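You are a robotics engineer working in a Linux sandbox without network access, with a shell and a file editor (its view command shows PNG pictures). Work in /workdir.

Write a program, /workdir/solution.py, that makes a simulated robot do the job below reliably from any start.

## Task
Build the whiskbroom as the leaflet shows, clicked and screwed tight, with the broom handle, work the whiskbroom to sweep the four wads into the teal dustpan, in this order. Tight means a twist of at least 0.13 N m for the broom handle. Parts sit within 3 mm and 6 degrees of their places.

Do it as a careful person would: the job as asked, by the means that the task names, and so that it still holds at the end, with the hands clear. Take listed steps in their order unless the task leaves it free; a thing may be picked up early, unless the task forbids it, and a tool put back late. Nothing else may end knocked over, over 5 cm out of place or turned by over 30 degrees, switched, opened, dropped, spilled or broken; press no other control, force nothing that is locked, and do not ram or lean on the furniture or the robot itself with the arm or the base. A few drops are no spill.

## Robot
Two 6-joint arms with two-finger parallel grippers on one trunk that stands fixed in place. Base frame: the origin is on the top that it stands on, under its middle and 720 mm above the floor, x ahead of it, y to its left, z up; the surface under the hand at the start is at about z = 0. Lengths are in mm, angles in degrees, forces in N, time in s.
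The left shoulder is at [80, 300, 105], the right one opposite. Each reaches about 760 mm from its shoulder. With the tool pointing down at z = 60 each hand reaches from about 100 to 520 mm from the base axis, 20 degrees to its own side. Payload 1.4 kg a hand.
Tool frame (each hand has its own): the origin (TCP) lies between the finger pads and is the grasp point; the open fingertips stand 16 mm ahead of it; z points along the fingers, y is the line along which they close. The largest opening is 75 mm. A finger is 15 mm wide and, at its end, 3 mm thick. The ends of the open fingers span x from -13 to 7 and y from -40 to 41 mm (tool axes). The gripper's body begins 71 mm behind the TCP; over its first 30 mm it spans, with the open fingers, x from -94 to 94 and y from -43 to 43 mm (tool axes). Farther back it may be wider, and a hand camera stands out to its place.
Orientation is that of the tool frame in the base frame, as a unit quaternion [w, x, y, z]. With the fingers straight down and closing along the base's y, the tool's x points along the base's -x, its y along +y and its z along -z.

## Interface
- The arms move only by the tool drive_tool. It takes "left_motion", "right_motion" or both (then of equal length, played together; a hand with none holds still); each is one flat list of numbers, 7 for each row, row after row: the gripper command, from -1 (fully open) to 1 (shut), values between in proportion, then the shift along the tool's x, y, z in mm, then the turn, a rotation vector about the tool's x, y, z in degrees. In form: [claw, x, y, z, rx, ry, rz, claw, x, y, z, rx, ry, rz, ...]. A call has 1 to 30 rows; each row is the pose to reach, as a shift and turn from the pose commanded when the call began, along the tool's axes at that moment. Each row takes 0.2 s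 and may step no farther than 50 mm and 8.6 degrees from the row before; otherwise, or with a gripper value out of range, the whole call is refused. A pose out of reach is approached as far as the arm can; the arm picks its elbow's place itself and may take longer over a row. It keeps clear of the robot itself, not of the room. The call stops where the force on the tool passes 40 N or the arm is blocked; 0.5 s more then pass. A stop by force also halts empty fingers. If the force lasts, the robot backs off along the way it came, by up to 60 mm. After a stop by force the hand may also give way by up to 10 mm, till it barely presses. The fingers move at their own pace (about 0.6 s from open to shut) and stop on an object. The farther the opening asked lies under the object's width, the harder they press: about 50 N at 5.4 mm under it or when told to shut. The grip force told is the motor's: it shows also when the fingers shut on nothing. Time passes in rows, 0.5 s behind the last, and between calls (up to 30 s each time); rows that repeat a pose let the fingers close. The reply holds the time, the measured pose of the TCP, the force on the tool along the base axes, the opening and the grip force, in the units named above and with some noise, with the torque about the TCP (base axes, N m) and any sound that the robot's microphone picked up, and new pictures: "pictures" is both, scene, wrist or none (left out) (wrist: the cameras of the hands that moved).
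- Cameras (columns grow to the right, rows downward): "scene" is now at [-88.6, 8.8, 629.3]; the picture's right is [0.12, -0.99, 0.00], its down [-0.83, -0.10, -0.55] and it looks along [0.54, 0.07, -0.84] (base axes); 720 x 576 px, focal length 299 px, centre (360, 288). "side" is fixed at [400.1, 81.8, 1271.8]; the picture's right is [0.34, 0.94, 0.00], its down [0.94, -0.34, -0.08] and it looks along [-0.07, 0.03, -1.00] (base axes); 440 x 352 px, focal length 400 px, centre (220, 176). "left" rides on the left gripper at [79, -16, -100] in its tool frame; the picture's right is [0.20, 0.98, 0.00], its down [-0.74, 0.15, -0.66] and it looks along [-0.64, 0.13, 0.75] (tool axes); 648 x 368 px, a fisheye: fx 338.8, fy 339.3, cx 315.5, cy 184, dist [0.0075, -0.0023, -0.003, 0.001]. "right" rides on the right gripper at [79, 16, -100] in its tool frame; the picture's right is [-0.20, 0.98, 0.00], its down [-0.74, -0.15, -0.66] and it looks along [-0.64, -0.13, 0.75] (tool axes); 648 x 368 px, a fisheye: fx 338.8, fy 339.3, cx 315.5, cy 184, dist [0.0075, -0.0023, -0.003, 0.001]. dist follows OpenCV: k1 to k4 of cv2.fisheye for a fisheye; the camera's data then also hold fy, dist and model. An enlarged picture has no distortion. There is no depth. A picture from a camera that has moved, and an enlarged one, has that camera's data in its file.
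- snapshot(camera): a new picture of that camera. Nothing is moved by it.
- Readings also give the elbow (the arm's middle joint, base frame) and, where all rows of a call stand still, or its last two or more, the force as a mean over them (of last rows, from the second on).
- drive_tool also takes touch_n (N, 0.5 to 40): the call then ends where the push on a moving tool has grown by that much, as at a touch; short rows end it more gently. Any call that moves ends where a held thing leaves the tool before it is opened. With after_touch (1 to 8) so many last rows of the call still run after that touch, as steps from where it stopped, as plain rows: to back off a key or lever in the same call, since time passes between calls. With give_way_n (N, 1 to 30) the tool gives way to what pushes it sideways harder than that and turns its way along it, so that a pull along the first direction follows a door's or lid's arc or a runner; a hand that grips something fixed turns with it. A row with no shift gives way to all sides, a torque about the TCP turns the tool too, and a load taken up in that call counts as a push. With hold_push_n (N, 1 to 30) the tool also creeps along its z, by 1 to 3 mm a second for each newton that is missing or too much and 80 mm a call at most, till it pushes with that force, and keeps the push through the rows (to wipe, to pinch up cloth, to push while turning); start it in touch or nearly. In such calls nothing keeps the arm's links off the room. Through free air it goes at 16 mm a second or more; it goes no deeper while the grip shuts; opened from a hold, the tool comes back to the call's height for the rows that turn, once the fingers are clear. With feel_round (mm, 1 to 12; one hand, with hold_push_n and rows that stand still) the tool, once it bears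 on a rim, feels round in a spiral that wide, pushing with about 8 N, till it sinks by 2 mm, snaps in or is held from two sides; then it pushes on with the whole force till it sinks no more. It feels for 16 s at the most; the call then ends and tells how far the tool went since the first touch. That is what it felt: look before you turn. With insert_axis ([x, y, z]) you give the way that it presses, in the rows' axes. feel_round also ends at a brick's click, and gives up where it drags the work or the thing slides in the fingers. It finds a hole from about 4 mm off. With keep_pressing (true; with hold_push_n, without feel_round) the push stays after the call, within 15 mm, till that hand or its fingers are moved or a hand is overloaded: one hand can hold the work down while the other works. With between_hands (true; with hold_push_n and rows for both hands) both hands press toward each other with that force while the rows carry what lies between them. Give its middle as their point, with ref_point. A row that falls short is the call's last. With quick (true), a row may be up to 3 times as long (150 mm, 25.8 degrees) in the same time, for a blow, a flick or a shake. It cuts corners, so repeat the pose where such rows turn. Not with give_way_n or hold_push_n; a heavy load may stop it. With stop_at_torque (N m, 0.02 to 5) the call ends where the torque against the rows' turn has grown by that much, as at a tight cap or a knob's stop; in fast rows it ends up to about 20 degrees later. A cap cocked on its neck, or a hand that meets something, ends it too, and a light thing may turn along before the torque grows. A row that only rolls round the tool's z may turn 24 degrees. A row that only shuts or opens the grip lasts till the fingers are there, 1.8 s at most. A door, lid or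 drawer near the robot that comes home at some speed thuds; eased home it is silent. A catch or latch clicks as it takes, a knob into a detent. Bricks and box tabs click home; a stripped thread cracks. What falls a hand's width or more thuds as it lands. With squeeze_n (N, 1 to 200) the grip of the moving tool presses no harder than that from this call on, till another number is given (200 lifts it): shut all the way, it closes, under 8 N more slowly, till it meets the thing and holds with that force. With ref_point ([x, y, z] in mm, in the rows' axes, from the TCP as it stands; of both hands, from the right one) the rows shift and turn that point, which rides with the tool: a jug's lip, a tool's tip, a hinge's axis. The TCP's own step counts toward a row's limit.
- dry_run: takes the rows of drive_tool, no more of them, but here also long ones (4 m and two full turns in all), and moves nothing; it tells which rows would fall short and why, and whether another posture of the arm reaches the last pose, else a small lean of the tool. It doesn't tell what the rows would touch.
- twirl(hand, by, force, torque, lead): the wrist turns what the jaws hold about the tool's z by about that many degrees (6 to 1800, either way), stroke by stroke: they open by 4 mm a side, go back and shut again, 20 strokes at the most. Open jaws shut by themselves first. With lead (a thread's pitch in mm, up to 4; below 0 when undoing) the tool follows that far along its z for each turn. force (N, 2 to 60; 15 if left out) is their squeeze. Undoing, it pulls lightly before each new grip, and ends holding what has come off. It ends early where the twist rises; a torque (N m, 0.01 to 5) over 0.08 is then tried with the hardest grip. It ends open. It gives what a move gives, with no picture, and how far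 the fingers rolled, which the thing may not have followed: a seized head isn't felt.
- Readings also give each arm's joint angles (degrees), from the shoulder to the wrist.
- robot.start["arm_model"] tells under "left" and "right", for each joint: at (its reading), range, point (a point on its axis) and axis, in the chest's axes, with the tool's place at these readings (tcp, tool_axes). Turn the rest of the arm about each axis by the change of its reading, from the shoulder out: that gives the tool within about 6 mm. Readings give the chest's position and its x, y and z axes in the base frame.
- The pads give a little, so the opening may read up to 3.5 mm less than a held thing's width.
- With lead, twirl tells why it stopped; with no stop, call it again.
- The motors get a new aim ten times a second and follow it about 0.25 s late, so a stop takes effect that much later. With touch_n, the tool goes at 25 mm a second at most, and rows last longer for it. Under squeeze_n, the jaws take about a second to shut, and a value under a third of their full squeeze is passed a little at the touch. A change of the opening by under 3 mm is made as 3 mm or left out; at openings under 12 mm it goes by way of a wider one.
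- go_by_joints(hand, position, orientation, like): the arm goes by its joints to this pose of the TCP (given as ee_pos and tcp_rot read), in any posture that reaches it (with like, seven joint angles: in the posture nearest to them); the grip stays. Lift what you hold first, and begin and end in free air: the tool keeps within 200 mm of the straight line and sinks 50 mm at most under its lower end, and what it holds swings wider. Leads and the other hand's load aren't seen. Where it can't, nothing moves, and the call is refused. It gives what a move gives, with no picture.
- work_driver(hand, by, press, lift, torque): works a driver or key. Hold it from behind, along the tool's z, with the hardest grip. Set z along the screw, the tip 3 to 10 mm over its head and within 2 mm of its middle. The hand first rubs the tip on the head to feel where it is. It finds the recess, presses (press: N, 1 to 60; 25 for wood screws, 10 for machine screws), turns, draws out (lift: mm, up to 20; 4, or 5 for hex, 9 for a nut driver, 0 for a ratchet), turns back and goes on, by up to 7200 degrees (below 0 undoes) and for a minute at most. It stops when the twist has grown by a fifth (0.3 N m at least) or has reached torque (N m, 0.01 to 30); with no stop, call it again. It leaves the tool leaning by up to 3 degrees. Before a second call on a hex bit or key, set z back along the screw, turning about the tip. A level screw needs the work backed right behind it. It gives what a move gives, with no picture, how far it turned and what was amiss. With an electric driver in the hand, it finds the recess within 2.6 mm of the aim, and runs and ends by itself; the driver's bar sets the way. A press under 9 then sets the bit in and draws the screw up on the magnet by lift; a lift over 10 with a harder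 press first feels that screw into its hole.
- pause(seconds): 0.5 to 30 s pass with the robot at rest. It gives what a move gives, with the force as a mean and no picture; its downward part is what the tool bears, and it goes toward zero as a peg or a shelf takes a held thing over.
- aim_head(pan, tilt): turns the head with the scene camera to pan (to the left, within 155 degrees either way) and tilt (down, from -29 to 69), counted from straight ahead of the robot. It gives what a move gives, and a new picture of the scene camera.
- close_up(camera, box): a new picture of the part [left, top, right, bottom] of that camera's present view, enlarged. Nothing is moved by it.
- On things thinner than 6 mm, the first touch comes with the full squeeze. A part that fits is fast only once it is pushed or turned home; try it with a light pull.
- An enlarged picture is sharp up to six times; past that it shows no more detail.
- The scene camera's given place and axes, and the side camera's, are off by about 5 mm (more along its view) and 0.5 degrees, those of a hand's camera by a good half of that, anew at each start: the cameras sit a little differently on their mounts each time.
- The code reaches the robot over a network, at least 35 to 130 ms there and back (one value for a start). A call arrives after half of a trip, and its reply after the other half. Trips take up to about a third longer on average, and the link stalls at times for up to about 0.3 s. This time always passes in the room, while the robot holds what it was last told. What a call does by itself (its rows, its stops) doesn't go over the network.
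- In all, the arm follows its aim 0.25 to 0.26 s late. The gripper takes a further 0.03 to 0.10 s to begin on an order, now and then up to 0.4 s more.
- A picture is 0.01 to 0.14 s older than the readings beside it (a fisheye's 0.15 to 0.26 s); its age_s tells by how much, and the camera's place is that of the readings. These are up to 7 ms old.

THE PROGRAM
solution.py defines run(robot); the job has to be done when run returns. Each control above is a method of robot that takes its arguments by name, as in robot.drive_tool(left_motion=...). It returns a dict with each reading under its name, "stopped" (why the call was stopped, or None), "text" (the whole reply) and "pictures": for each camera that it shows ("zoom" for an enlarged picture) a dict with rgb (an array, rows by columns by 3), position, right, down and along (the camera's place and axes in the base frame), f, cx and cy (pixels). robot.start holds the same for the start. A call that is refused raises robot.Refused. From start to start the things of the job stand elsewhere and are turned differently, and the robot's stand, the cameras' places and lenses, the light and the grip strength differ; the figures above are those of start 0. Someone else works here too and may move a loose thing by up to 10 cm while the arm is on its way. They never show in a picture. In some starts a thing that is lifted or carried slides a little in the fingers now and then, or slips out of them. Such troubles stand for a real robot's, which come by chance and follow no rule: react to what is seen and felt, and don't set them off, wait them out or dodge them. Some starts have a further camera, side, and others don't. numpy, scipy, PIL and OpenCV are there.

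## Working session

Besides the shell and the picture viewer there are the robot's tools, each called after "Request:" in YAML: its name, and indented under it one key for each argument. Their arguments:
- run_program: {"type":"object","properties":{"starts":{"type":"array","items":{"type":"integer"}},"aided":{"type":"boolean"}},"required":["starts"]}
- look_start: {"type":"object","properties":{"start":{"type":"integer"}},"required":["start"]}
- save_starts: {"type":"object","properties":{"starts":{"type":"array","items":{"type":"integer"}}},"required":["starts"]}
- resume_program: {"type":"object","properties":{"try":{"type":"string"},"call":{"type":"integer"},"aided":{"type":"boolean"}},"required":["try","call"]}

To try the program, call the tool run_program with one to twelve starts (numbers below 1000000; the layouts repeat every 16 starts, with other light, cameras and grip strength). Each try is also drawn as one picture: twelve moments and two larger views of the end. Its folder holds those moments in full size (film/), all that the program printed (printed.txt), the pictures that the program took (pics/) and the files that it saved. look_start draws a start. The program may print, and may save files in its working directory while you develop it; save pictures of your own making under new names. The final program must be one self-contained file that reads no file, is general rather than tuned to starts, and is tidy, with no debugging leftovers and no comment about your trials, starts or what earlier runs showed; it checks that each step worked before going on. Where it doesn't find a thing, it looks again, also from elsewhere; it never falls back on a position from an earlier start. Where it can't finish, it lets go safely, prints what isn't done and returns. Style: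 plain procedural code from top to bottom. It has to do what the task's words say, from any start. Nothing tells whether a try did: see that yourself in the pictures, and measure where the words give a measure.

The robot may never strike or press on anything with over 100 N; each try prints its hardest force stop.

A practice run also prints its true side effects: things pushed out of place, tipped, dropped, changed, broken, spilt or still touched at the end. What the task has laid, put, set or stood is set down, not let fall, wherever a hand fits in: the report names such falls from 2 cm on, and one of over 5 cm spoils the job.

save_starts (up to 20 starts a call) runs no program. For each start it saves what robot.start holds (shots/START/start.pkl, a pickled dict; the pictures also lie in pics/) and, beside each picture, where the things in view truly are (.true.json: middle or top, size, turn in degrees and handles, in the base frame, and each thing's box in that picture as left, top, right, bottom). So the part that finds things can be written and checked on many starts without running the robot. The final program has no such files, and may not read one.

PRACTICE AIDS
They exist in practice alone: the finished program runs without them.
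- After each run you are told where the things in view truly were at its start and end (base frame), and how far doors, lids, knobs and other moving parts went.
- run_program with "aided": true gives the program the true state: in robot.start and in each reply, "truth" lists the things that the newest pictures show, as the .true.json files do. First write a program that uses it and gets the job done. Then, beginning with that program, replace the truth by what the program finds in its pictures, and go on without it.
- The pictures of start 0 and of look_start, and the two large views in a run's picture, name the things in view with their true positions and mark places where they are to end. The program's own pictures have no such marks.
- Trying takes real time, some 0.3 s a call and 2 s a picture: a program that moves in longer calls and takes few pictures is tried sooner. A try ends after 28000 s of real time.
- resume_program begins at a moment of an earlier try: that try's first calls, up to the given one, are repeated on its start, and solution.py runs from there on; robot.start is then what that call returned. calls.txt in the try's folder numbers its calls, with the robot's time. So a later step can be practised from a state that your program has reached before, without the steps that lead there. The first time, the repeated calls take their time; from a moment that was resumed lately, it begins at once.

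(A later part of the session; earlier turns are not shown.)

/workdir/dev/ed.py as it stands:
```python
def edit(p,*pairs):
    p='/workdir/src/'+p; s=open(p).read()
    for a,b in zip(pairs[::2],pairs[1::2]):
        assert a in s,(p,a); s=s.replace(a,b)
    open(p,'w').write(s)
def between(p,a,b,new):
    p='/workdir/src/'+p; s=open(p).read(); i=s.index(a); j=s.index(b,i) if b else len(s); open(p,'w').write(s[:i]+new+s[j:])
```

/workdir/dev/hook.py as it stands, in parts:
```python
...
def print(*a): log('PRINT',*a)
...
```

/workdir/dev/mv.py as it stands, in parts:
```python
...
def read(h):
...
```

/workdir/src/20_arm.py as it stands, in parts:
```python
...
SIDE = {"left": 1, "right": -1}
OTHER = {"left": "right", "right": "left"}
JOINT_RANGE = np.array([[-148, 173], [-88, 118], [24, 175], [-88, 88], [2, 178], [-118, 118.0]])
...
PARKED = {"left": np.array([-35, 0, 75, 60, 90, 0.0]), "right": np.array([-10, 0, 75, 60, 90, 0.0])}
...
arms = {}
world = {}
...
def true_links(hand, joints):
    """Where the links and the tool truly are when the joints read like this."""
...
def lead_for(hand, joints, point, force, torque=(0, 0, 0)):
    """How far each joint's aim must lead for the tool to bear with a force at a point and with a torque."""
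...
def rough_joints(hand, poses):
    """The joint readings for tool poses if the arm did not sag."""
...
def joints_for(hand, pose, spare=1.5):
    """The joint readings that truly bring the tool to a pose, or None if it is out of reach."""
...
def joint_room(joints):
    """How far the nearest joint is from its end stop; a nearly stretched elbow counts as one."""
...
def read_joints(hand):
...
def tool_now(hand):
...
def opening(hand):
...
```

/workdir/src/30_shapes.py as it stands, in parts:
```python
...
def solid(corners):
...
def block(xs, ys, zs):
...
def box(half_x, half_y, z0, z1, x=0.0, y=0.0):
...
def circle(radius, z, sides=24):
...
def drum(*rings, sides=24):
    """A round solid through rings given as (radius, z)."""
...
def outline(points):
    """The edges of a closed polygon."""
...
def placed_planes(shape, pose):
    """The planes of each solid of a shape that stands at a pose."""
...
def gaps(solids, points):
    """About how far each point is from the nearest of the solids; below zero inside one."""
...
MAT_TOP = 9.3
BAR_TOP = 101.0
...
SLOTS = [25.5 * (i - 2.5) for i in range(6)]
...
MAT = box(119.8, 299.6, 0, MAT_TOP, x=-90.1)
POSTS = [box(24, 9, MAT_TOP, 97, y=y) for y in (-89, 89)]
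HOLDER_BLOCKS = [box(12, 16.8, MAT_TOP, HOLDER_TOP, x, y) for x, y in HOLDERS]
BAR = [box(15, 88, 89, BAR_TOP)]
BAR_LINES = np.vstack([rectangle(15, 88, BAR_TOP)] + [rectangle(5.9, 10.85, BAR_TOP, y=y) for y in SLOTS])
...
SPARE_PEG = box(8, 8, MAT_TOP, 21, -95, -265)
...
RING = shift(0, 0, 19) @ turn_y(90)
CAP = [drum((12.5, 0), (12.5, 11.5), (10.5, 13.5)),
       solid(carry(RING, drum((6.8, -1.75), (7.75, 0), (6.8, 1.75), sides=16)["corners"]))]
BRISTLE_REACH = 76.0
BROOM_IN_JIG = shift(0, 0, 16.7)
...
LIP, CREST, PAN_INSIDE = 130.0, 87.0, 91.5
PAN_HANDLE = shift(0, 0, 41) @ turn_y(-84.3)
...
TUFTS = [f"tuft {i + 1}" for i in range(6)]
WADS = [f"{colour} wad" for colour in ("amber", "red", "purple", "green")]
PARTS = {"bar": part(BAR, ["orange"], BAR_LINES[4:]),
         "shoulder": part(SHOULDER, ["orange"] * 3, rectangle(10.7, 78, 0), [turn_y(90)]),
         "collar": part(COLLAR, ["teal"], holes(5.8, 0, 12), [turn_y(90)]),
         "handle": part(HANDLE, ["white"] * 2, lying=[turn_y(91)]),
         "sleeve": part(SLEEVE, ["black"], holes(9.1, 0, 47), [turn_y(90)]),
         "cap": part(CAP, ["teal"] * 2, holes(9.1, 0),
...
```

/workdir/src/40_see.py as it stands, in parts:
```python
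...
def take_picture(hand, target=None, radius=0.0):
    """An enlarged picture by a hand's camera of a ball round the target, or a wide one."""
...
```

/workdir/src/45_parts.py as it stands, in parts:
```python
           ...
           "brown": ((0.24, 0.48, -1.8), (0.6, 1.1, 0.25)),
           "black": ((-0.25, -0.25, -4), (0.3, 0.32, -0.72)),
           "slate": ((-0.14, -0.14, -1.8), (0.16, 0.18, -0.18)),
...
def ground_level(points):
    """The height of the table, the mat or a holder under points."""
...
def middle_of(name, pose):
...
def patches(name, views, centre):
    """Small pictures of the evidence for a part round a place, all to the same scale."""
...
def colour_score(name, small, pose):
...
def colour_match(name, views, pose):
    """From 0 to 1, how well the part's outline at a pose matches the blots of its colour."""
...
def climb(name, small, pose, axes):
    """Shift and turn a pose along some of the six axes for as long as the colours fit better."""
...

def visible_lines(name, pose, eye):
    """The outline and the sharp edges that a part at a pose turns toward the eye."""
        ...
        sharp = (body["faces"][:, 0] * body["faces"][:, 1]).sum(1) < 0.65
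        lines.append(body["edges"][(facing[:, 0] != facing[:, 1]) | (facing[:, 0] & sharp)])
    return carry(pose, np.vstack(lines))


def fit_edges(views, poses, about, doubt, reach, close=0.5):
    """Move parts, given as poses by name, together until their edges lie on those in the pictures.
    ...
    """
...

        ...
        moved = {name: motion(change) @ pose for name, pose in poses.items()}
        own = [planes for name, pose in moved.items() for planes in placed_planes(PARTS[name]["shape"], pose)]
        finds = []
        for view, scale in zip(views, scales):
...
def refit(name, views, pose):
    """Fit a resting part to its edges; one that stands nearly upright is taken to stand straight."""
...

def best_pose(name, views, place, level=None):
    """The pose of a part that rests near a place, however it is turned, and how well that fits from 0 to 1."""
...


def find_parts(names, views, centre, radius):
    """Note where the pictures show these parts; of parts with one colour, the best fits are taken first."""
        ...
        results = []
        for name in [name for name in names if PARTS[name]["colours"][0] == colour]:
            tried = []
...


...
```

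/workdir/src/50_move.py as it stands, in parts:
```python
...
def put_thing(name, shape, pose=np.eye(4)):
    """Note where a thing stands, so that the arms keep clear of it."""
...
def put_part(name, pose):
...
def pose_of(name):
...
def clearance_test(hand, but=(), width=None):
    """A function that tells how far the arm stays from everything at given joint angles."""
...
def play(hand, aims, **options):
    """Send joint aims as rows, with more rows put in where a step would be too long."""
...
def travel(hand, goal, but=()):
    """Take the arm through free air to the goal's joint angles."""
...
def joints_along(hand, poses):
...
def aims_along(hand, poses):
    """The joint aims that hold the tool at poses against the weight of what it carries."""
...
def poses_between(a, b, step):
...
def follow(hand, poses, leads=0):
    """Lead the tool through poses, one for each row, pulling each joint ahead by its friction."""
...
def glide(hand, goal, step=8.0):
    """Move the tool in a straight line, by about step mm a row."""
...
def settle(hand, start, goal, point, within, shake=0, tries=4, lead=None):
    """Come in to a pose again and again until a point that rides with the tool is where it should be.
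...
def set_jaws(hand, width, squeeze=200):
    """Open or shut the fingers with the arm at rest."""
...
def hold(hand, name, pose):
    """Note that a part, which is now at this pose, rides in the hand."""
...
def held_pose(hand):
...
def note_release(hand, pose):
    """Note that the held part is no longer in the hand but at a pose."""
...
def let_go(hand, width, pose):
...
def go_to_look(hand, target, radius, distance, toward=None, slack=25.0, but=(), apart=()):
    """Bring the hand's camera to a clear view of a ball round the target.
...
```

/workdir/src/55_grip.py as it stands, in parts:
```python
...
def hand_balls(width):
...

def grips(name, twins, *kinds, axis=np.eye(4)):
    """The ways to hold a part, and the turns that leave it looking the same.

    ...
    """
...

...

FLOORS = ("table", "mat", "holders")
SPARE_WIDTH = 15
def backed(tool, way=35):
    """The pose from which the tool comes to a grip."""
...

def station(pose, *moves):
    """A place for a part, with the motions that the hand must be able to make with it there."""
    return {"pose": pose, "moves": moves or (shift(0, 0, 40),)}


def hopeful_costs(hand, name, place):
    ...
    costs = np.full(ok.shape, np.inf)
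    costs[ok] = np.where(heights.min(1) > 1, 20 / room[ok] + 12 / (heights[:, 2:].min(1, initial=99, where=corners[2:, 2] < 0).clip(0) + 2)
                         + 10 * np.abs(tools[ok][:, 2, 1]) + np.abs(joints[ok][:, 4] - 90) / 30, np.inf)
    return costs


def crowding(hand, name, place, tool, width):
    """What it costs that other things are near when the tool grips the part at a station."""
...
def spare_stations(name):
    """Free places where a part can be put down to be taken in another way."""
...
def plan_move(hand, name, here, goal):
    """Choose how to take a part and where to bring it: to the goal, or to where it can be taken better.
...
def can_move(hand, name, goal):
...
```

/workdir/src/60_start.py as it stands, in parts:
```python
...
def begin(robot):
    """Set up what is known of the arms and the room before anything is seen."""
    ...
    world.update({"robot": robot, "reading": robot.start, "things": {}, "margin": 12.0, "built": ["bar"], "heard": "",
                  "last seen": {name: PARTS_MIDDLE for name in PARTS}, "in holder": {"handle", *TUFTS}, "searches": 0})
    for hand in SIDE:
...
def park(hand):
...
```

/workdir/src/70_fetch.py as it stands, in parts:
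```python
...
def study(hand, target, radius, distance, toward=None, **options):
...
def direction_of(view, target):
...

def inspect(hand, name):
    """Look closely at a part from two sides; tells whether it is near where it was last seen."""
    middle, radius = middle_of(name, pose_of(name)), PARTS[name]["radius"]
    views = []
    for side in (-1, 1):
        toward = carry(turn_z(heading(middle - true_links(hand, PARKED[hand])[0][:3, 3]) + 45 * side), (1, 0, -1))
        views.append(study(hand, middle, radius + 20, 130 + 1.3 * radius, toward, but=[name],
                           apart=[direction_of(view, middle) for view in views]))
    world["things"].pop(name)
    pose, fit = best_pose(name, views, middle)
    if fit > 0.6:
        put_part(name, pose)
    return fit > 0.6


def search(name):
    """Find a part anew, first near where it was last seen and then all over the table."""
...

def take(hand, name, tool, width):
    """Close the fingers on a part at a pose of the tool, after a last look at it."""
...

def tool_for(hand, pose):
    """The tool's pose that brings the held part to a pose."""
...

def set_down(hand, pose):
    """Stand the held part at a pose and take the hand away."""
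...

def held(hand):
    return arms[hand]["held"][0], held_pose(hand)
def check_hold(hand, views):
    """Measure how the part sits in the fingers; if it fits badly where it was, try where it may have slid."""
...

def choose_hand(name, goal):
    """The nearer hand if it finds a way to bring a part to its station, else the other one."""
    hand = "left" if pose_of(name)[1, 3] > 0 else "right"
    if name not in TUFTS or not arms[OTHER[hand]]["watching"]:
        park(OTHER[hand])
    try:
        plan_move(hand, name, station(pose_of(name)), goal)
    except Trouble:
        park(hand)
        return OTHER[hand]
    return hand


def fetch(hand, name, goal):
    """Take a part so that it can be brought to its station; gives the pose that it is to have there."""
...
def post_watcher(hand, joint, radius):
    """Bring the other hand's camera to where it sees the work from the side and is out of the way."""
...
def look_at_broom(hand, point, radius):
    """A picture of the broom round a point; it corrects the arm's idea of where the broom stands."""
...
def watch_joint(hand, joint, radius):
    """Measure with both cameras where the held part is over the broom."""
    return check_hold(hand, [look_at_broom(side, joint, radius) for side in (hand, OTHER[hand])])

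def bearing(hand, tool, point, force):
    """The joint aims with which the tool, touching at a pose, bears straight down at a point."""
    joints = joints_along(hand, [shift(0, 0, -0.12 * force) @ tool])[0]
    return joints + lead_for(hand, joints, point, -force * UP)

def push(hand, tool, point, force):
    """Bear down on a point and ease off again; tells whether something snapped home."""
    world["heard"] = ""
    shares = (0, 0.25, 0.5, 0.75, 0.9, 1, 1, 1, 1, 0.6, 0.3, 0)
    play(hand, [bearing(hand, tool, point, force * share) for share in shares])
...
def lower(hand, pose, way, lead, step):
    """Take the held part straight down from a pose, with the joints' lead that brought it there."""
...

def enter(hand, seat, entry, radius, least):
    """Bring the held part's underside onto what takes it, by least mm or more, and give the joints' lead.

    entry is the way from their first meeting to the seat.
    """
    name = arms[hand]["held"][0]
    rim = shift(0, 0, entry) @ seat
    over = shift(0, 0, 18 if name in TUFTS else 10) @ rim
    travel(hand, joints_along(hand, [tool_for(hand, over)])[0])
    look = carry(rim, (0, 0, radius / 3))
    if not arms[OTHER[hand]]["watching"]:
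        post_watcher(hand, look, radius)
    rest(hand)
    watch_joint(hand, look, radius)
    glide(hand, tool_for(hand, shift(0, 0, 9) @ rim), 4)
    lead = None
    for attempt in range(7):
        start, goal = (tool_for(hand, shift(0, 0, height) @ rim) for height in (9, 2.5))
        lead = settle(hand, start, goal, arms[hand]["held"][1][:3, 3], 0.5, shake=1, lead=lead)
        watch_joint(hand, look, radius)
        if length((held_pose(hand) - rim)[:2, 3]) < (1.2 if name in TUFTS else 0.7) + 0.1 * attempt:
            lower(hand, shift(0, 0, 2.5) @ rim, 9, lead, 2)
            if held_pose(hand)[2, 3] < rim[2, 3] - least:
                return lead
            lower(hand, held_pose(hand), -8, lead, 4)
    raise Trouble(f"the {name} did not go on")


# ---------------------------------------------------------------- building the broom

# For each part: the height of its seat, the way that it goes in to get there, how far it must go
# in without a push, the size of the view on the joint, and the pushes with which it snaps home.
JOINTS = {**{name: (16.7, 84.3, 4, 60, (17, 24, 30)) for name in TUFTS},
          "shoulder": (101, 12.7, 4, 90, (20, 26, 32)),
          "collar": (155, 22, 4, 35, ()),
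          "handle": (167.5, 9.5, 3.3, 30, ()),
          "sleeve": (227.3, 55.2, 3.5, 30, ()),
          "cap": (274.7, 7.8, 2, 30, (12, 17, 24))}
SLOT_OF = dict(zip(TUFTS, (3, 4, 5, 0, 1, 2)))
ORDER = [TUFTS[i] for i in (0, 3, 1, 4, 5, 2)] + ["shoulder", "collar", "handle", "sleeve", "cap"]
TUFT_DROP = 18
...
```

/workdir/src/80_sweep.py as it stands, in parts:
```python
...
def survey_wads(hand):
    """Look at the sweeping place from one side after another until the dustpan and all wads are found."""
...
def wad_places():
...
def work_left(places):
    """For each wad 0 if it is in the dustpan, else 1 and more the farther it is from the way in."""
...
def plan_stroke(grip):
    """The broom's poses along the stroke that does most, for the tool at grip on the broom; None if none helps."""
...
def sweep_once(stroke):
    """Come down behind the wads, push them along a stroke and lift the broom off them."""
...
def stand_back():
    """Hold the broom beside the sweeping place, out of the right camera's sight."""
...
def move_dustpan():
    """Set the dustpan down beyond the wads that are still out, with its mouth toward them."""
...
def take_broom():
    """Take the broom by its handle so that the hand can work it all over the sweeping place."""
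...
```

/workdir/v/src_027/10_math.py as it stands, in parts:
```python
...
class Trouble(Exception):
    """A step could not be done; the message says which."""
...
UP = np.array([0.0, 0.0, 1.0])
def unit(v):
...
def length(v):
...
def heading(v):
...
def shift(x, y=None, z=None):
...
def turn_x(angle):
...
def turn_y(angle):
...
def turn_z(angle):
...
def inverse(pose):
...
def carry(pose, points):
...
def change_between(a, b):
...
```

View /workdir/v/a.png

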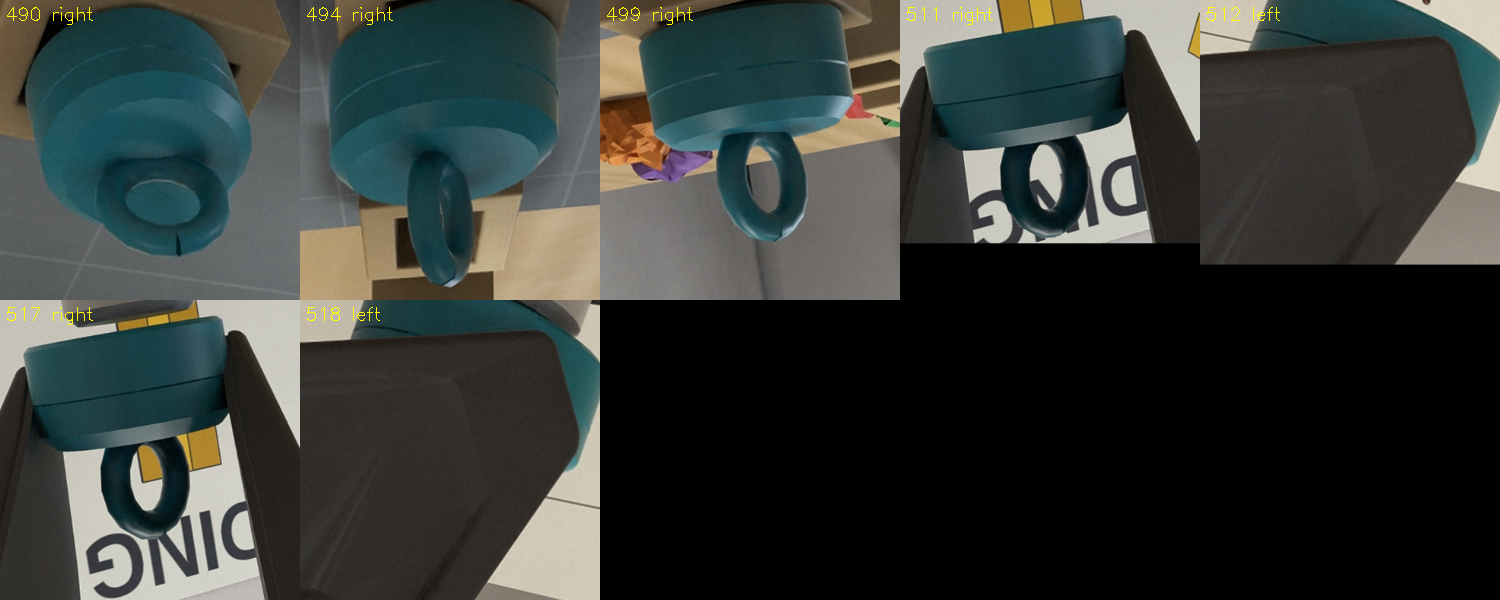

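```bash
cd /workdir && python - <<'E'
exec(open('/workdir/dev/ed.py').read())
# ---- shapes
edit('30_shapes.py','''POSTS = [box(24, 9, MAT_TOP, 97, y=y) for y in (-89, 89)]
''','''POSTS = [box(23.8, 8.85, MAT_TOP, 97, y=y) for y in (-88.85, 88.85)]
JIG = [block(xs, side * np.array(ys), (MAT_TOP, top)) for side in (-1, 1) for xs, ys, top in (
    ((-23.8, 23.8), (88.6, 97.7), 97), ((-23.8, -15.7), (80, 97.7), 97), ((15.7, 23.8), (80, 97.7), 97), ((-23.8, 23.8), (80, 97.7), 89))]
''','''       solid(carry(RING, drum((6.8, -1.75), (7.75, 0), (6.8, 1.75), sides=16)["corners"]))]''',
'''       {**solid(carry(RING, drum((6.8, -1.75), (7.75, 0), (6.8, 1.75), sides=16)["corners"])), "ring": True}]''',
'''PARTS = {"bar": part(BAR, ["orange"], BAR_LINES[4:]),
''','''PARTS = {"jig": part(JIG, []),
         "bar": part(BAR, ["orange"], BAR_LINES[4:]),
''')
# ---- parts
edit('45_parts.py','''def visible_lines(name, pose, eye):''','''def ring_lines(eye):
    """The inner and the outer outline of the cap's ring as seen from an eye in the cap's frame."""
    core = carry(RING, circle(6, 0))
    across = 1.75 * unit(np.cross(np.roll(core, 1, 0) - np.roll(core, -1, 0), eye - core))
    return np.vstack([outline(core + across), outline(core - across)])


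def visible_lines(name, pose, eye):''',
'''        lines.append(body["edges"][(facing[:, 0] != facing[:, 1]) | (facing[:, 0] & sharp)])''',
'''        lines.append(ring_lines(eye) if "ring" in body else body["edges"][(facing[:, 0] != facing[:, 1]) | (facing[:, 0] & sharp)])''',
'''        own = [planes for name, pose in moved.items() for planes in placed_planes(PARTS[name]["shape"], pose)]
''','''        own = [placed_planes([body], pose)[0] for name, pose in moved.items() for body in PARTS[name]["shape"] if "ring" not in body]
''','''"black": ((-0.25, -0.25, -4), (0.3, 0.32, -0.72)),''','''"black": ((-0.25, -0.25, -4), (0.3, 0.32, -0.62)),''')
between('45_parts.py','def best_pose(','def find_parts(','''def height_over_ground(name, pose):
    corners = carry(pose, np.vstack([body["corners"] for body in PARTS[name]["shape"]]))
    return (corners[:, 2] - ground_level(corners)).min()


def best_pose(name, views, place, guesses=()):
    """The pose of a part that rests near a place, however it is turned, and how well that fits from 0 to 1."""
    part = PARTS[name]
    foot = np.r_[place[:2], ground_level(place)]
    small = patches(name, views, carry(guesses[0] if guesses else shift(foot) @ part["rests"][-1], part["centre"]))
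    trials = []
    for rest in part["rests"]:
        seeds = [shift(foot) @ turn_z(yaw) @ rest for yaw in range(0, 360, 20)]
        seeds.sort(key=lambda seed: -colour_score(name, small, seed))
        trials += [climb(name, small, seed, [0, 1, 5]) for seed in seeds[:max(2, 8 // len(part["rests"]))]]
    trials.sort(key=lambda trial: -trial[0])
    most = max([1, trials[0][0]] + [colour_score(name, small, guess) for guess in guesses])

    def judged(start):
        pose, share = refit(name, views, start)
        floating = np.clip((abs(height_over_ground(name, pose)) - 2) / 25, 0, 0.4)
        if any(length(middle_of(name, pose) - middle_of(name, guess)) < 3 for guess in guesses):
            floating = 0
        return share - floating + colour_score(name, small, pose) / most, share - floating, pose

    starts = [*guesses] + [start for _, pose in trials[:5] for start in (pose, climb(name, small, pose, list(range(6)))[1])]
    _, share, pose = max(map(judged, starts), key=lambda result: result[0])
    if name == "cap":
        _, share, pose = max((judged(pose @ turn_z(spin)) for spin in range(0, 180, 12)), key=lambda result: result[0])
    sunk = -height_over_ground(name, pose)
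    return shift(0, 0, sunk * (0 < sunk < 4)) @ pose, (share + colour_match(name, views, pose)) / 2


''')
edit('45_parts.py','if PARTS[name]["colours"][0] == colour]','if PARTS[name]["colours"][0] == colour]')
# ---- grips
between('55_grip.py','def grips(','FLOORS =','''def grips(name, twins, firm, weak=(), axis=np.eye(4)):
    """The ways to hold a part, firm ones and such as only carry it, and the turns that leave it looking the same.

    Each kind is the height on the axis that is gripped, how far along the pads that is,
    the width there, the headings from which it may be taken, and a cost.
    """
    solids = placed_planes(PARTS[name]["shape"], np.eye(4))
    options = []
    for kind in [*firm, *weak]:
        height, depth, width, headings, cost = kind
        around = hand_balls(width + 3)
        for toward in headings:
            for lean in range(-132, 133, 3):
                tool = axis @ leaning((0, 0, height), toward, lean) @ shift(0, 0, -depth)
                if (gaps(solids, carry(tool, around[:, :3])) - 1.2 * around[:, 3]).min() > 0:
                    options.append((tool, width, cost + abs(lean) / 40, kind in weak))
    return {**dict(zip(("tools", "widths", "costs", "weak"), map(np.array, zip(*options)))), "twins": np.array(twins)}


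def all_grips():
    half, round_ = [np.eye(4), turn_z(180)], [turn_z(yaw) for yaw in range(0, 360, 10)]

    def flipped(height):
        return round_ + [shift(0, 0, height) @ turn_x(180) @ twin for twin in round_]

    sides = ((24.4, [0]), (18, [90]))
    tuft = grips(TUFTS[0], half, [(92, depth, *side, cost) for side in sides for depth, cost in ((9, 0), (12, 2))],
                 [(60, 11, 21, [0], 4), (77, 11, 11.6, [90], 4)])
    return {"shoulder": grips("shoulder", half, [(34, 6, 30, [90], 0)], [(68, 7, 10, range(0, 180, 15), 3)]),
            "collar": grips("collar", flipped(12), [(10.6, 9, 29, [0], 0), (6, 9, 29, [0], 0), (8, 12, 29, [0], 2)]),
            "handle": grips("handle", round_, [(48, 6, 21, [0], 0), (48, 10, 21, [0], 2)]),
            "sleeve": grips("sleeve", flipped(47), [(24, 6, 25.5, [0], 0), (38, 6, 25.5, [0], 0.5), (24, 10, 25.5, [0], 2)]),
            "cap": grips("cap", half, [(10.6, 9, 25, range(0, 180, 10), 0), (6, 10, 25, range(0, 180, 10), 0)]),
            "broom": grips("broom", half, [(170, 6, 21, range(0, 180, 5), 0)]),
            "dustpan": grips("dustpan", half[:1], [(way, 6, 21, range(-60, 61, 10), way / 20) for way in (30, 45, 60)],
                             axis=PAN_HANDLE),
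            **{name: tuft for name in TUFTS}}


''')
edit('55_grip.py','''def station(pose, *moves):
    """A place for a part, with the motions that the hand must be able to make with it there."""
    return {"pose": pose, "moves": moves or (shift(0, 0, 40),)}
''','''def station(pose, *moves, weak=0.0, steepest=180):
    """A place for a part, with the motions that the hand must be able to make with it there.

    weak is what a weak grip costs there, and steepest the lean beyond which the tool pushes badly.
    """
    return {"pose": pose, "moves": moves or (shift(0, 0, 40),), "weak": weak, "steepest": steepest}
''','''np.where(heights.min(1) > 1, 20''','''np.where(heights.min(1) > 0, 2 / (heights.min(1).clip(0) + 0.5) + 20''',
'''    return costs


def crowding''','''    leans = np.degrees(np.arccos(-tools[..., 2, 2].clip(-1, 1)))
    return costs + np.where(ways["weak"], place["weak"], 0) + (leans - place["steepest"]).clip(0) / 5


def crowding''')
E
python - <<'E'
exec(open('/workdir/dev/ed.py').read())
between('70_fetch.py','def inspect(','def search(','''def inspect(hand, name):
    """Look closely at a part from two sides; tells whether it is near where it was last seen."""
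    middle, radius = middle_of(name, pose_of(name)), PARTS[name]["radius"]
    views = []
    for side in (-1, 1):
        toward = carry(turn_z(heading(middle - true_links(hand, PARKED[hand])[0][:3, 3]) + 45 * side), (1, 0, -1))
        views.append(study(hand, middle, radius + 20, 130 + 1.3 * radius, toward, but=[name],
                           apart=[direction_of(view, middle) for view in views]))
    pose, fit = best_pose(name, views, middle, [world["things"].pop(name)["pose"]])
    if fit > 0.5:
        put_part(name, pose)
    return fit > 0.5


''')
between('70_fetch.py','def take(','def tool_for(','''def last_look(hand, name):
    """The small motion that brings a part from where it was seen to where it shows now; None if it is gone."""
    pose = pose_of(name)
    middle = middle_of(name, pose)
    views = [take_picture(hand, middle, PARTS[name]["radius"] + 15)]
    doubt = np.array([1.5, 1.5, 0.7, 0.2, 0.2, 1])
    motion, share = fit_edges(views, {name: pose}, shift(middle), doubt, 3)
    moved = climb(name, patches(name, views, middle), pose, [0, 1])[1]
    other, other_share = fit_edges(views, {name: moved}, shift(middle), doubt, 3)
    if other_share > share + 0.1 and length((other @ moved - motion @ pose)[:3, 3]) > 4:
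        return None
    return motion if share > 0.25 else None


def take(hand, name, tool, width):
    """Close the fingers on a part at a pose of the tool, after a last look at it."""
    set_jaws(hand, width + SPARE_WIDTH)
    travel(hand, joints_along(hand, [backed(tool)])[0])
    rest(hand)
    arms[hand]["taken from"] = [] if name in world["in holder"] else [pose_of(name)]
    world["in holder"].discard(name)
    motion = last_look(hand, name)
    if motion is None:
        raise Trouble(f"the {name} is not where it was seen")
    pose, tool = motion @ pose_of(name), motion @ tool
    glide(hand, backed(tool, 8), 6)
    settle(hand, backed(tool, 8), tool, np.zeros(3), 1.2)
    set_jaws(hand, 0)
    if abs(opening(hand) - width + 1) > 4:
        set_jaws(hand, width + SPARE_WIDTH)
        glide(hand, backed(tool))
        raise Trouble(f"the fingers missed the {name}")
    arms[hand]["gripped"] = opening(hand)
    off_middle = carry(inverse(tool_now(hand)), tool[:3, 3])[1]
    hold(hand, name, shift(-off_middle * tool[:3, 1]) @ pose)


''')
between('70_fetch.py','def set_down(','def held(','''def release(hand, pose):
    """Open the fingers on a part that rests at a pose and take the hand away."""
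    name, tool = held(hand)[0], tool_now(hand)
    let_go(hand, opening(hand) + SPARE_WIDTH, pose)
    on_stick = name in ("handle", "sleeve", "cap", "broom") and pose[2, 2] > 0.9 and tool[2, 3] > 150
    glide(hand, tool @ shift(0, 0, -35) if on_stick else backed(tool), 6)


def set_down(hand, pose):
    """Stand the held part at a pose and take the hand away."""
    travel(hand, joints_along(hand, [shift(0, 0, 18) @ tool_for(hand, pose)])[0])
    rest(hand)
    check_hold(hand, [take_picture(hand, middle_of(*held(hand)), PARTS[held(hand)[0]]["radius"] + 10)])
    tool = tool_for(hand, pose)
    glide(hand, shift(0, 0, 5) @ tool, 4)
    glide(hand, shift(0, 0, -0.7) @ tool, 1.5)
    release(hand, pose)


def put_aside(hand):
    """Set the held part down where it was taken from or at a free place, whichever suits the grip."""
    name = held(hand)[0]
    clearance = clearance_test(hand, FLOORS)
    around = hand_balls(opening(hand) + SPARE_WIDTH)
    floors = [planes for floor in FLOORS for planes in world["things"][floor]["planes"]]
    twins = world["grips"][name]["twins"]
    for pose in arms[hand]["taken from"] + [place["pose"] @ twin for place in spare_stations(name) for twin in twins]:
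        tool = tool_for(hand, pose)
        joints = [joints_for(hand, step, 3) for step in (tool, shift(0, 0, 18) @ tool, backed(tool))]
        if all(step is not None for step in joints) and (gaps(floors, carry(tool, around[:, :3])) - around[:, 3]).min() > -0.5:
            if min(clearance(joints[0]), clearance_test(hand)(joints[1])) > 5:
                return set_down(hand, pose)
    raise Trouble(f"no place was found to put the {name} down")


''')
between('70_fetch.py','def choose_hand(','def fetch(','''def choose_hand(name, goal):
    """The nearer hand if it finds a way to bring a part to its station, else the other one."""
    near = "left" if middle_of(name, pose_of(name))[1] > 0 else "right"
    for hand in (near, OTHER[near]):
        if arms[OTHER[hand]]["watching"] and name in TUFTS and can_move(hand, name, goal):
            return hand
        park(OTHER[hand])
        if can_move(hand, name, goal):
            return hand
    del world["things"][name]
    raise Trouble(f"neither hand found a way to take the {name}")


''')
edit('70_fetch.py','''    return joints + lead_for(hand, joints, point, -force * UP)''','''    return np.clip(joints + lead_for(hand, joints, point, -force * UP), JOINT_RANGE[:, 0] + 1, JOINT_RANGE[:, 1] - 1)''',
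'''    world["heard"] = ""
    shares''','''    shares''')
between('70_fetch.py','def enter(',None,'''def enter(hand, seat, entry, radius, least):
    """Bring the held part's underside onto what takes it, by least mm or more, and give the joints' lead.

    entry is the way from their first meeting to the seat. A tuft is lined up above its neighbours' heads.
    """
    name = arms[hand]["held"][0]
    rim = shift(0, 0, entry) @ seat
    hover = 16 if name in TUFTS else 2.5
    travel(hand, joints_along(hand, [tool_for(hand, shift(0, 0, hover + 8) @ rim)])[0])
    look = carry(rim, (0, 0, radius / 3))
    if not arms[OTHER[hand]]["watching"]:
        post_watcher(hand, look, radius)
    rest(hand)
    watch_joint(hand, look, radius)
    glide(hand, tool_for(hand, shift(0, 0, hover + 6.5) @ rim), 4)
    lead = None
    for attempt in range(7):
        start, goal = (tool_for(hand, shift(0, 0, height) @ rim) for height in (hover + 6.5, hover))
        lead = settle(hand, start, goal, arms[hand]["held"][1][:3, 3], 0.5, shake=1, lead=lead)
        watch_joint(hand, look, radius)
        off = change_between(rim, held_pose(hand))
        if length(off[:2]) < (1.2 if name in TUFTS else 0.7) + 0.1 * attempt and abs(off[5]) < 2.5 + attempt:
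            lower(hand, shift(0, 0, hover) @ rim, hover + 6.5, lead, 2)
            if name in TUFTS:
                watch_joint(hand, look, radius)
            off = change_between(rim, held_pose(hand))
            if off[2] < -least and length(off[:2]) < 3.5:
                return lead
            lower(hand, held_pose(hand), off[2] - hover - 6.5, lead, 4)
    raise Trouble(f"the {name} did not go on")


# ---------------------------------------------------------------- building the broom

# For each part: the height of its seat, the way that it goes in to get there, how far it must go
# in without a push, the size of the view on the joint, and the pushes with which it snaps home.
JOINTS = {**{name: (16.7, 84.3, 4, 60, (17, 24, 30)) for name in TUFTS},
          "shoulder": (101, 12.7, 4, 90, (20, 26, 32)),
          "collar": (155, 22, 4, 35, ()),
          "handle": (167.5, 9.5, 3.3, 30, ()),
          "sleeve": (227.3, 55.2, 3.5, 30, ()),
          "cap": (274.7, 7.8, 2, 30, (12, 17, 24))}
SLOT_OF = dict(zip(TUFTS, (3, 4, 5, 2, 1, 0)))
ORDER = [TUFTS[i] for i in (0, 3, 1, 4, 5, 2)] + ["shoulder", "collar", "handle", "sleeve", "cap"]
TUFT_DROP = 18
LEAST_TWIST = 0.17


def holder_of(name):
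    return next((hand for hand in SIDE if arms[hand].get("held", [None])[0] == name), None)


def seat_station(name):
    height, entry = JOINTS[name][:2]
    if name in TUFTS:
        return station(shift(0, SLOTS[SLOT_OF[name]], height + TUFT_DROP), shift(0, 0, 92), weak=np.inf)
    strokes = [turn_z(-angle) for angle in (30, 60, 90) if name == "handle"]
    return station(shift(0, 0, height), shift(0, 0, entry + 11), *strokes, weak=3, steepest=60 if name == "cap" else 180)


def put_on(name):
    """Fetch a part and let it down on the broom as far as it goes without a push."""
    height, entry, least, radius, _ = JOINTS[name]
    if holder_of(name) is None:
        if name not in world["things"]:
            search(name)
        world["hand"] = choose_hand(name, seat_station(name))
        world["seat"] = fetch(world["hand"], name, seat_station(name))
        world["seat"][2, 3] = height
    hand, seat = world["hand"], world["seat"]
    lead = enter(hand, seat, entry, radius, least)
    world["heard"], world["grip"] = "", shift(0, 0, -height) @ tool_for(hand, seat)
    if name != "handle":
        lower(hand, shift(0, 0, entry - 6.5) @ seat, entry - 6.5 - TUFT_DROP * (name in TUFTS), lead, 5 if name in TUFTS else 3)
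    world["put on"] = name


def height_seen(hand, name, pose, radius):
    """How high a part that is about at a pose on the broom truly sits, or None if it is not there."""
    view = look_at_broom(hand, pose[:3, 3] + 2.5 * UP if name == "handle" else middle_of(name, pose), radius)
    motion, share = fit_edges([view], {name: pose}, pose, np.array([0.3, 0.3, 3, 0.5, 0.5, 0.01]), 2.5)
    return (motion @ pose)[2, 3] if share > 0.3 else None


def check_seat(hand, name, seat, within):
    """Make sure by looking that a part that has been let go sits on its seat; else it is to be fetched anew."""
    radius = JOINTS[name][3]
    seen = height_seen(OTHER[hand], name, seat, radius) if arms[OTHER[hand]]["watching"] else None
    for side in (-1, 1):
        if seen is None or abs(seen - seat[2, 3]) > within:
            go_to_look(hand, middle_of(name, seat), radius, 170, (1, 0.5 * side, -0.6), but=[name])
            seen = height_seen(hand, name, seat, radius)
    if seen is None or abs(seen - seat[2, 3]) > within:
        world["put on"] = None
        raise Trouble(f"the {name} does not sit home")


def press_tuft(hand, name, seat):
    """Let a tuft go in its slot and press it home with the shut fingertips."""
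    if holder_of(name):
        let_go(hand, opening(hand) + 10, seat)
        glide(hand, shift(0, 0, 15) @ tool_now(hand), 6)
    set_jaws(hand, 0)
    head, tip = carry(seat, (0, 0, 97)), np.array([5, 0, 15.5])
    clearance, options = clearance_test(hand, [name]), []
    for toward in range(-90, 91, 15):
        for lean in range(12, 50, 6):
            top = leaning(head, toward, lean) @ shift(-tip)
            joints = joints_for(hand, shift(0, 0, 22) @ top, 3)
            if joints is not None and clearance(joints) > 8:
                room = joint_room(joints + lead_for(hand, joints, head, -24 * UP))
                options.append((np.abs(joints - read_joints(hand)).max() / 25 + lean / 15 + max(0, 3 - room), toward, top))
    if not options:
        raise Trouble(f"the {hand} hand found no way to press the {name}")
    top = min(options, key=lambda option: option[0])[2]
    for _ in range(2):
        travel(hand, joints_along(hand, [shift(0, 0, 22) @ top])[0])
        glide(hand, shift(0, 0, 10) @ top, 5)
        settle(hand, shift(0, 0, 10) @ top, shift(0, 0, 3) @ top, tip, 1.5)
        snapped = any(push(hand, top, head, force) for force in JOINTS[name][4])
        glide(hand, shift(0, 0, 30) @ top, 6)
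        if snapped:
            return
    check_seat(hand, name, seat, 0.6)


def snap_on(hand, name, seat):
    """Push a part home until it clicks; a weak grip is first changed for a firm one."""
    if holder_of(name) and arms[hand]["gripped"] < 15:
        release(hand, shift(0, 0, max(0, held_pose(hand)[2, 3] - seat[2, 3])) @ seat)
    if not holder_of(name):
        park(OTHER[hand])
        here = station(pose_of(name), shift(0, 0, JOINTS[name][1] + 11), weak=np.inf, steepest=55)
        take(hand, name, *plan_move(hand, name, here, here)[:2])
    if not any(push(hand, tool_for(hand, seat), seat[:3, 3], force) for force in JOINTS[name][4]):
        world["put on"] = None
        raise Trouble(f"the {name} did not click")
    release(hand, seat)


def slide_on(hand, name, seat):
    """Bring a loose fit to rest on its seat."""
    if holder_of(name):
        push(hand, tool_for(hand, seat), seat[:3, 3], 6)
        release(hand, seat)
    check_seat(hand, name, seat, 2.5)


def screw_on(hand, name, seat):
    """Turn the handle down its stud, stroke by stroke with the whole hand going round it, until it is tight."""
    park(OTHER[hand])
    grip = world["grip"]
    if holder_of(name):
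        note_release(hand, held_pose(hand))
    height = pose_of(name)[2, 3]
    if opening(hand) > 30:
        travel(hand, joints_along(hand, [shift(0, 0, height) @ grip @ shift(0, 0, -35)])[0])
        glide(hand, shift(0, 0, height) @ grip, 5)
        set_jaws(hand, 0, 40)
    clearance = clearance_test(hand, ("shoulder", "collar", name), 41)

    def farthest(angles):
        for angle, beyond in zip(angles, angles[1:]):
            joints = joints_for(hand, shift(0, 0, height) @ turn_z(beyond) @ grip, 3)
            if joints is None or clearance(joints) < 8:
                return angle
        return angles[-1]

    begin_at, end_at = farthest(range(0, 45, 5)), farthest(range(0, -135, -5))
    angle, twists, tight = 0, world.setdefault("twists", []), 0
    for _ in range(int(2400 / max(begin_at - end_at, 40))):
        angles = np.r_[np.linspace(angle, end_at, (angle - end_at) // 7 + 2), end_at]
        poses = [shift(0, 0, height + (a - angle) * 1.5 / 360) @ turn_z(a) @ grip for a in angles]
        follow(hand, poses, np.array([bearing(hand, pose, height * UP, 2) - joints_for(hand, pose, 0.8) for pose in poses]))
        twists.append(world["reading"][hand + "_moment"][2])
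        set_jaws(hand, 39)
        seen = height_seen(hand, name, shift(0, 0, max(height - 0.4, seat[2, 3])), 28)
        height = height if seen is None else seen
        put_part(name, shift(0, 0, height))
        tight += twists[-1] > np.percentile(twists, 30) + LEAST_TWIST and height < seat[2, 3] + 2
        angle = begin_at if tight < 2 else (begin_at + end_at) // 2
        angles = np.r_[np.linspace(end_at, angle, (angle - end_at) // 7 + 2), angle]
        follow(hand, [shift(0, 0, height) @ turn_z(a) @ grip for a in angles])
        if tight == 2:
            put_part(name, seat)
            return glide(hand, tool_now(hand) @ shift(0, 0, -35), 6)
        set_jaws(hand, 0, 40)
    raise Trouble("the handle did not get tight")


def add_part(name):
    """Fetch a part, put it on the broom and make it fast."""
    if world["put on"] != name:
        put_on(name)
    fasten = press_tuft if name in TUFTS else screw_on if name == "handle" else snap_on if JOINTS[name][4] else slide_on
    fasten(world["hand"], name, world["seat"])
    world["built"].append(name)


''')
edit('70_fetch.py','''    return check_hold(hand, [look_at_broom(side, joint, radius) for side in (hand, OTHER[hand])])''',
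'''    views = [look_at_broom(side, joint, radius) for side in (hand, OTHER[hand])]
    check_hold(hand, views)
    name, pose = held(hand)
    if name == "cap":
        hold(hand, name, fit_edges(views, {name: pose}, pose, np.array([0.2, 0.2, 0.2, 0.2, 0.2, 10]), 1.5)[0] @ pose)''')
edit('60_start.py','"searches": 0})','"searches": 0,\n                  "put on": None})')
E
cat >> src/80_sweep.py <<'E'
def stand_in_jig():
    """Stand the broom in its jig again; the pockets are tight, so the bar goes in by a corner first."""
    seat = max((BROOM_IN_JIG @ twin for twin in world["grips"]["broom"]["twins"]),
               key=lambda pose: joint_room(rough_joints("left", tool_for("left", pose))))
    corner = np.array([-15, 88, 89.0])

    def tipped(x, y, z, pitch, roll):
        return tool_for("left", shift(corner + (x, y, z)) @ turn_y(-pitch) @ turn_x(-roll) @ shift(-corner) @ seat)

    park("right")
    travel("left", joints_along("left", [tipped(0, 0, 100, 0, 0)])[0])
    rest("left")
    check_hold("left", [take_picture("left", middle_of(*held("left")), 110)])
    settle("left", tipped(0, 0, 108, 0, 0), tipped(0, 0, 95, 0, 0), np.zeros(3), 1.5)
    glide("left", tipped(0, 0, 22, 0, 0), 6)
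    post_watcher("left", corner * UP, 110)
    for _ in range(4):
        glide("left", tipped(4, -2, 19, 8, 1.2), 3)
        for _ in range(2):
            watch_joint("left", corner * UP, 110)
            lead = settle("left", tipped(4, -2, 19, 8, 1.2), tipped(4, -2, 12, 8, 1.2),
                          carry(inverse(tipped(0, 0, 0, 0, 0)), corner), 0.8, shake=1)
        keys = [tipped(*key) for key in ((4, -2, 12, 8, 1.2), (4, -2, 5, 8, 1.2), (4, 4, 5, 8, 1.2), (4, 4, 4.5, 8, 0),
                                         (-5, 2, 4.5, 8, 0), (-5, 1, 3, 0, 0), (-1, 0, -1.5, 0, 0), (0, 0, -1, 0, 0))]
        play("left", list(aims_along("left", keys[:1] + poses_between(*keys[:2], 2) + keys[1:2]) + lead))
        follow("left", [pose for a, b in zip(keys[1:], keys[2:]) for pose in poses_between(a, b, 1.5)])
        watch_joint("left", corner * UP, 110)
        if (carry(held_pose("left"), BAR[0]["corners"] - BROOM_IN_JIG[:3, 3])[:, 2].max()) < BAR_TOP + 3.5:
            release("left", seat)
            world["in holder"].add("broom")
            return
        glide("left", tipped(0, 0, 19, 0, 0), 3)
    glide("left", tipped(0, 0, 100, 0, 0), 6)
    raise Trouble("the broom did not go into its jig")


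def faces_wads():
    """Whether the wads that are still out lie before the dustpan's mouth."""
    places = wad_places()
    return abs(np.angle(places[work_left(places) > 0].mean() - CREST, deg=True)) < 55


def sweep_with_broom():
    """Sweep stroke by stroke while the right camera watches, until no stroke is left that would help."""
    for _ in range(10):
        stroke = plan_stroke(inverse(arms["left"]["held"][1]))
        if stroke is None:
            park("right")
            stroke = plan_stroke(inverse(arms["left"]["held"][1]))
        world["stuck"] = stroke is None
        if stroke is None:
            return
        sweep_once(stroke)
        stand_back()
        if not survey_wads("right") or not work_left(wad_places()).any():
            return


def sweep_wads():
    """Sweep until a look with the empty hand shows all wads in the dustpan."""
    for _ in range(6):
        if holder_of("dustpan"):
            put_aside("left")
        if holder_of("broom"):
            stand_in_jig()
        if "broom" not in world["things"]:
            search("broom")
        park("right")
        set_jaws("left", 75)
        if not survey_wads("left"):
            raise Trouble("the dustpan and the four wads were not all found")
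        if not work_left(wad_places()).any():
            return
        if world.pop("stuck", False) or not faces_wads():
            move_dustpan()
        else:
            take_broom()
            sweep_with_broom()
    raise Trouble("not all wads went into the dustpan")


E
cat > src/90_run.py <<'E'
# ---------------------------------------------------------------- the job


def get_clear(hand):
    """After a trouble, note what has slipped from the fingers and take the hand out of tight places."""
    arm = arms[hand]
    rest(hand)
    arm["watching"] = False
    if "held" in arm:
        name, pose = held(hand)
        if opening(hand) < arm["gripped"] - 4:
            note_release(hand, pose)
            del world["things"][name]
            world["put on"] = None
        elif name == world["put on"]:
            release(hand, pose)
        elif length(pose[:2, 3]) < 90:
            clear = sum(JOINTS[name][:2]) + 24 if name in JOINTS else 115
            glide(hand, shift(0, 0, max(0, clear - pose[2, 3])) @ tool_now(hand), 4)
    elif arm["claw"] > 0.9 and opening(hand) > 3:
        set_jaws(hand, opening(hand) + 20)
        glide(hand, tool_now(hand) @ shift(0, 0, -35), 6)
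    if clearance_test(hand)(read_joints(hand)) < 3 and "held" not in arm:
        glide(hand, backed(tool_now(hand)), 6)


def persist(step, *arguments):
    """Try a step again after troubles; a part that gives trouble twice in one grip is put down and taken anew."""
    for attempt in range(7):
        try:
            for hand in SIDE if attempt else ():
                get_clear(hand)
                if "held" in arms[hand]:
                    arms[hand]["troubles"] += 1
                    if arms[hand]["troubles"] > 1:
                        put_aside(hand)
            return step(*arguments)
        except Trouble as trouble:
            print(trouble)
    raise Trouble("giving up after seven attempts")


def withdraw():
    """Put down whatever is still held and park both arms."""
    for hand in SIDE:
        for _ in range(2):
            try:
                get_clear(hand)
                if "held" in arms[hand]:
                    put_aside(hand)
                park(hand)
                break
            except Trouble as trouble:
                print(trouble)


def finish_broom():
    """From here on the built parts count as one thing that stands in the jig."""
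    for name in world["built"]:
        del world["things"][name]
    put_part("broom", BROOM_IN_JIG)
    put_thing("posts", JIG + [SPARE_PEG])
    world["in holder"].add("broom")
    world["built"], world["put on"] = ["jig"], None


def run(robot):
    begin(robot)
    undone = ["fitting the " + name for name in ORDER] + ["sweeping"]
    try:
        persist(get_ready)
        for name in ORDER:
            persist(add_part, name)
            undone.pop(0)
        finish_broom()
        persist(sweep_wads)
        undone.pop(0)
    except Trouble as trouble:
        print(trouble)
    withdraw()
    print("Not done: " + ", ".join(undone) if undone else "The broom is built and all four wads are in the dustpan.")
E
grep -n '"built"\]' src/*.py
```

```text
src/40_see.py:212:    edges = MAT_LINES if "shoulder" in world["built"] else np.vstack([MAT_LINES, BAR_LINES])
src/70_fetch.py:202:        study(OTHER[hand], joint, radius, 260 if tuft else 210, sight, slack=15, but=world["built"])
src/70_fetch.py:211:    built = {name: pose_of(name) for name in world["built"]}
src/70_fetch.py:443:    world["built"].append(name)
src/90_run.py:59:    for name in world["built"]:
src/90_run.py:64:    world["built"], world["put on"] = ["jig"], None
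```

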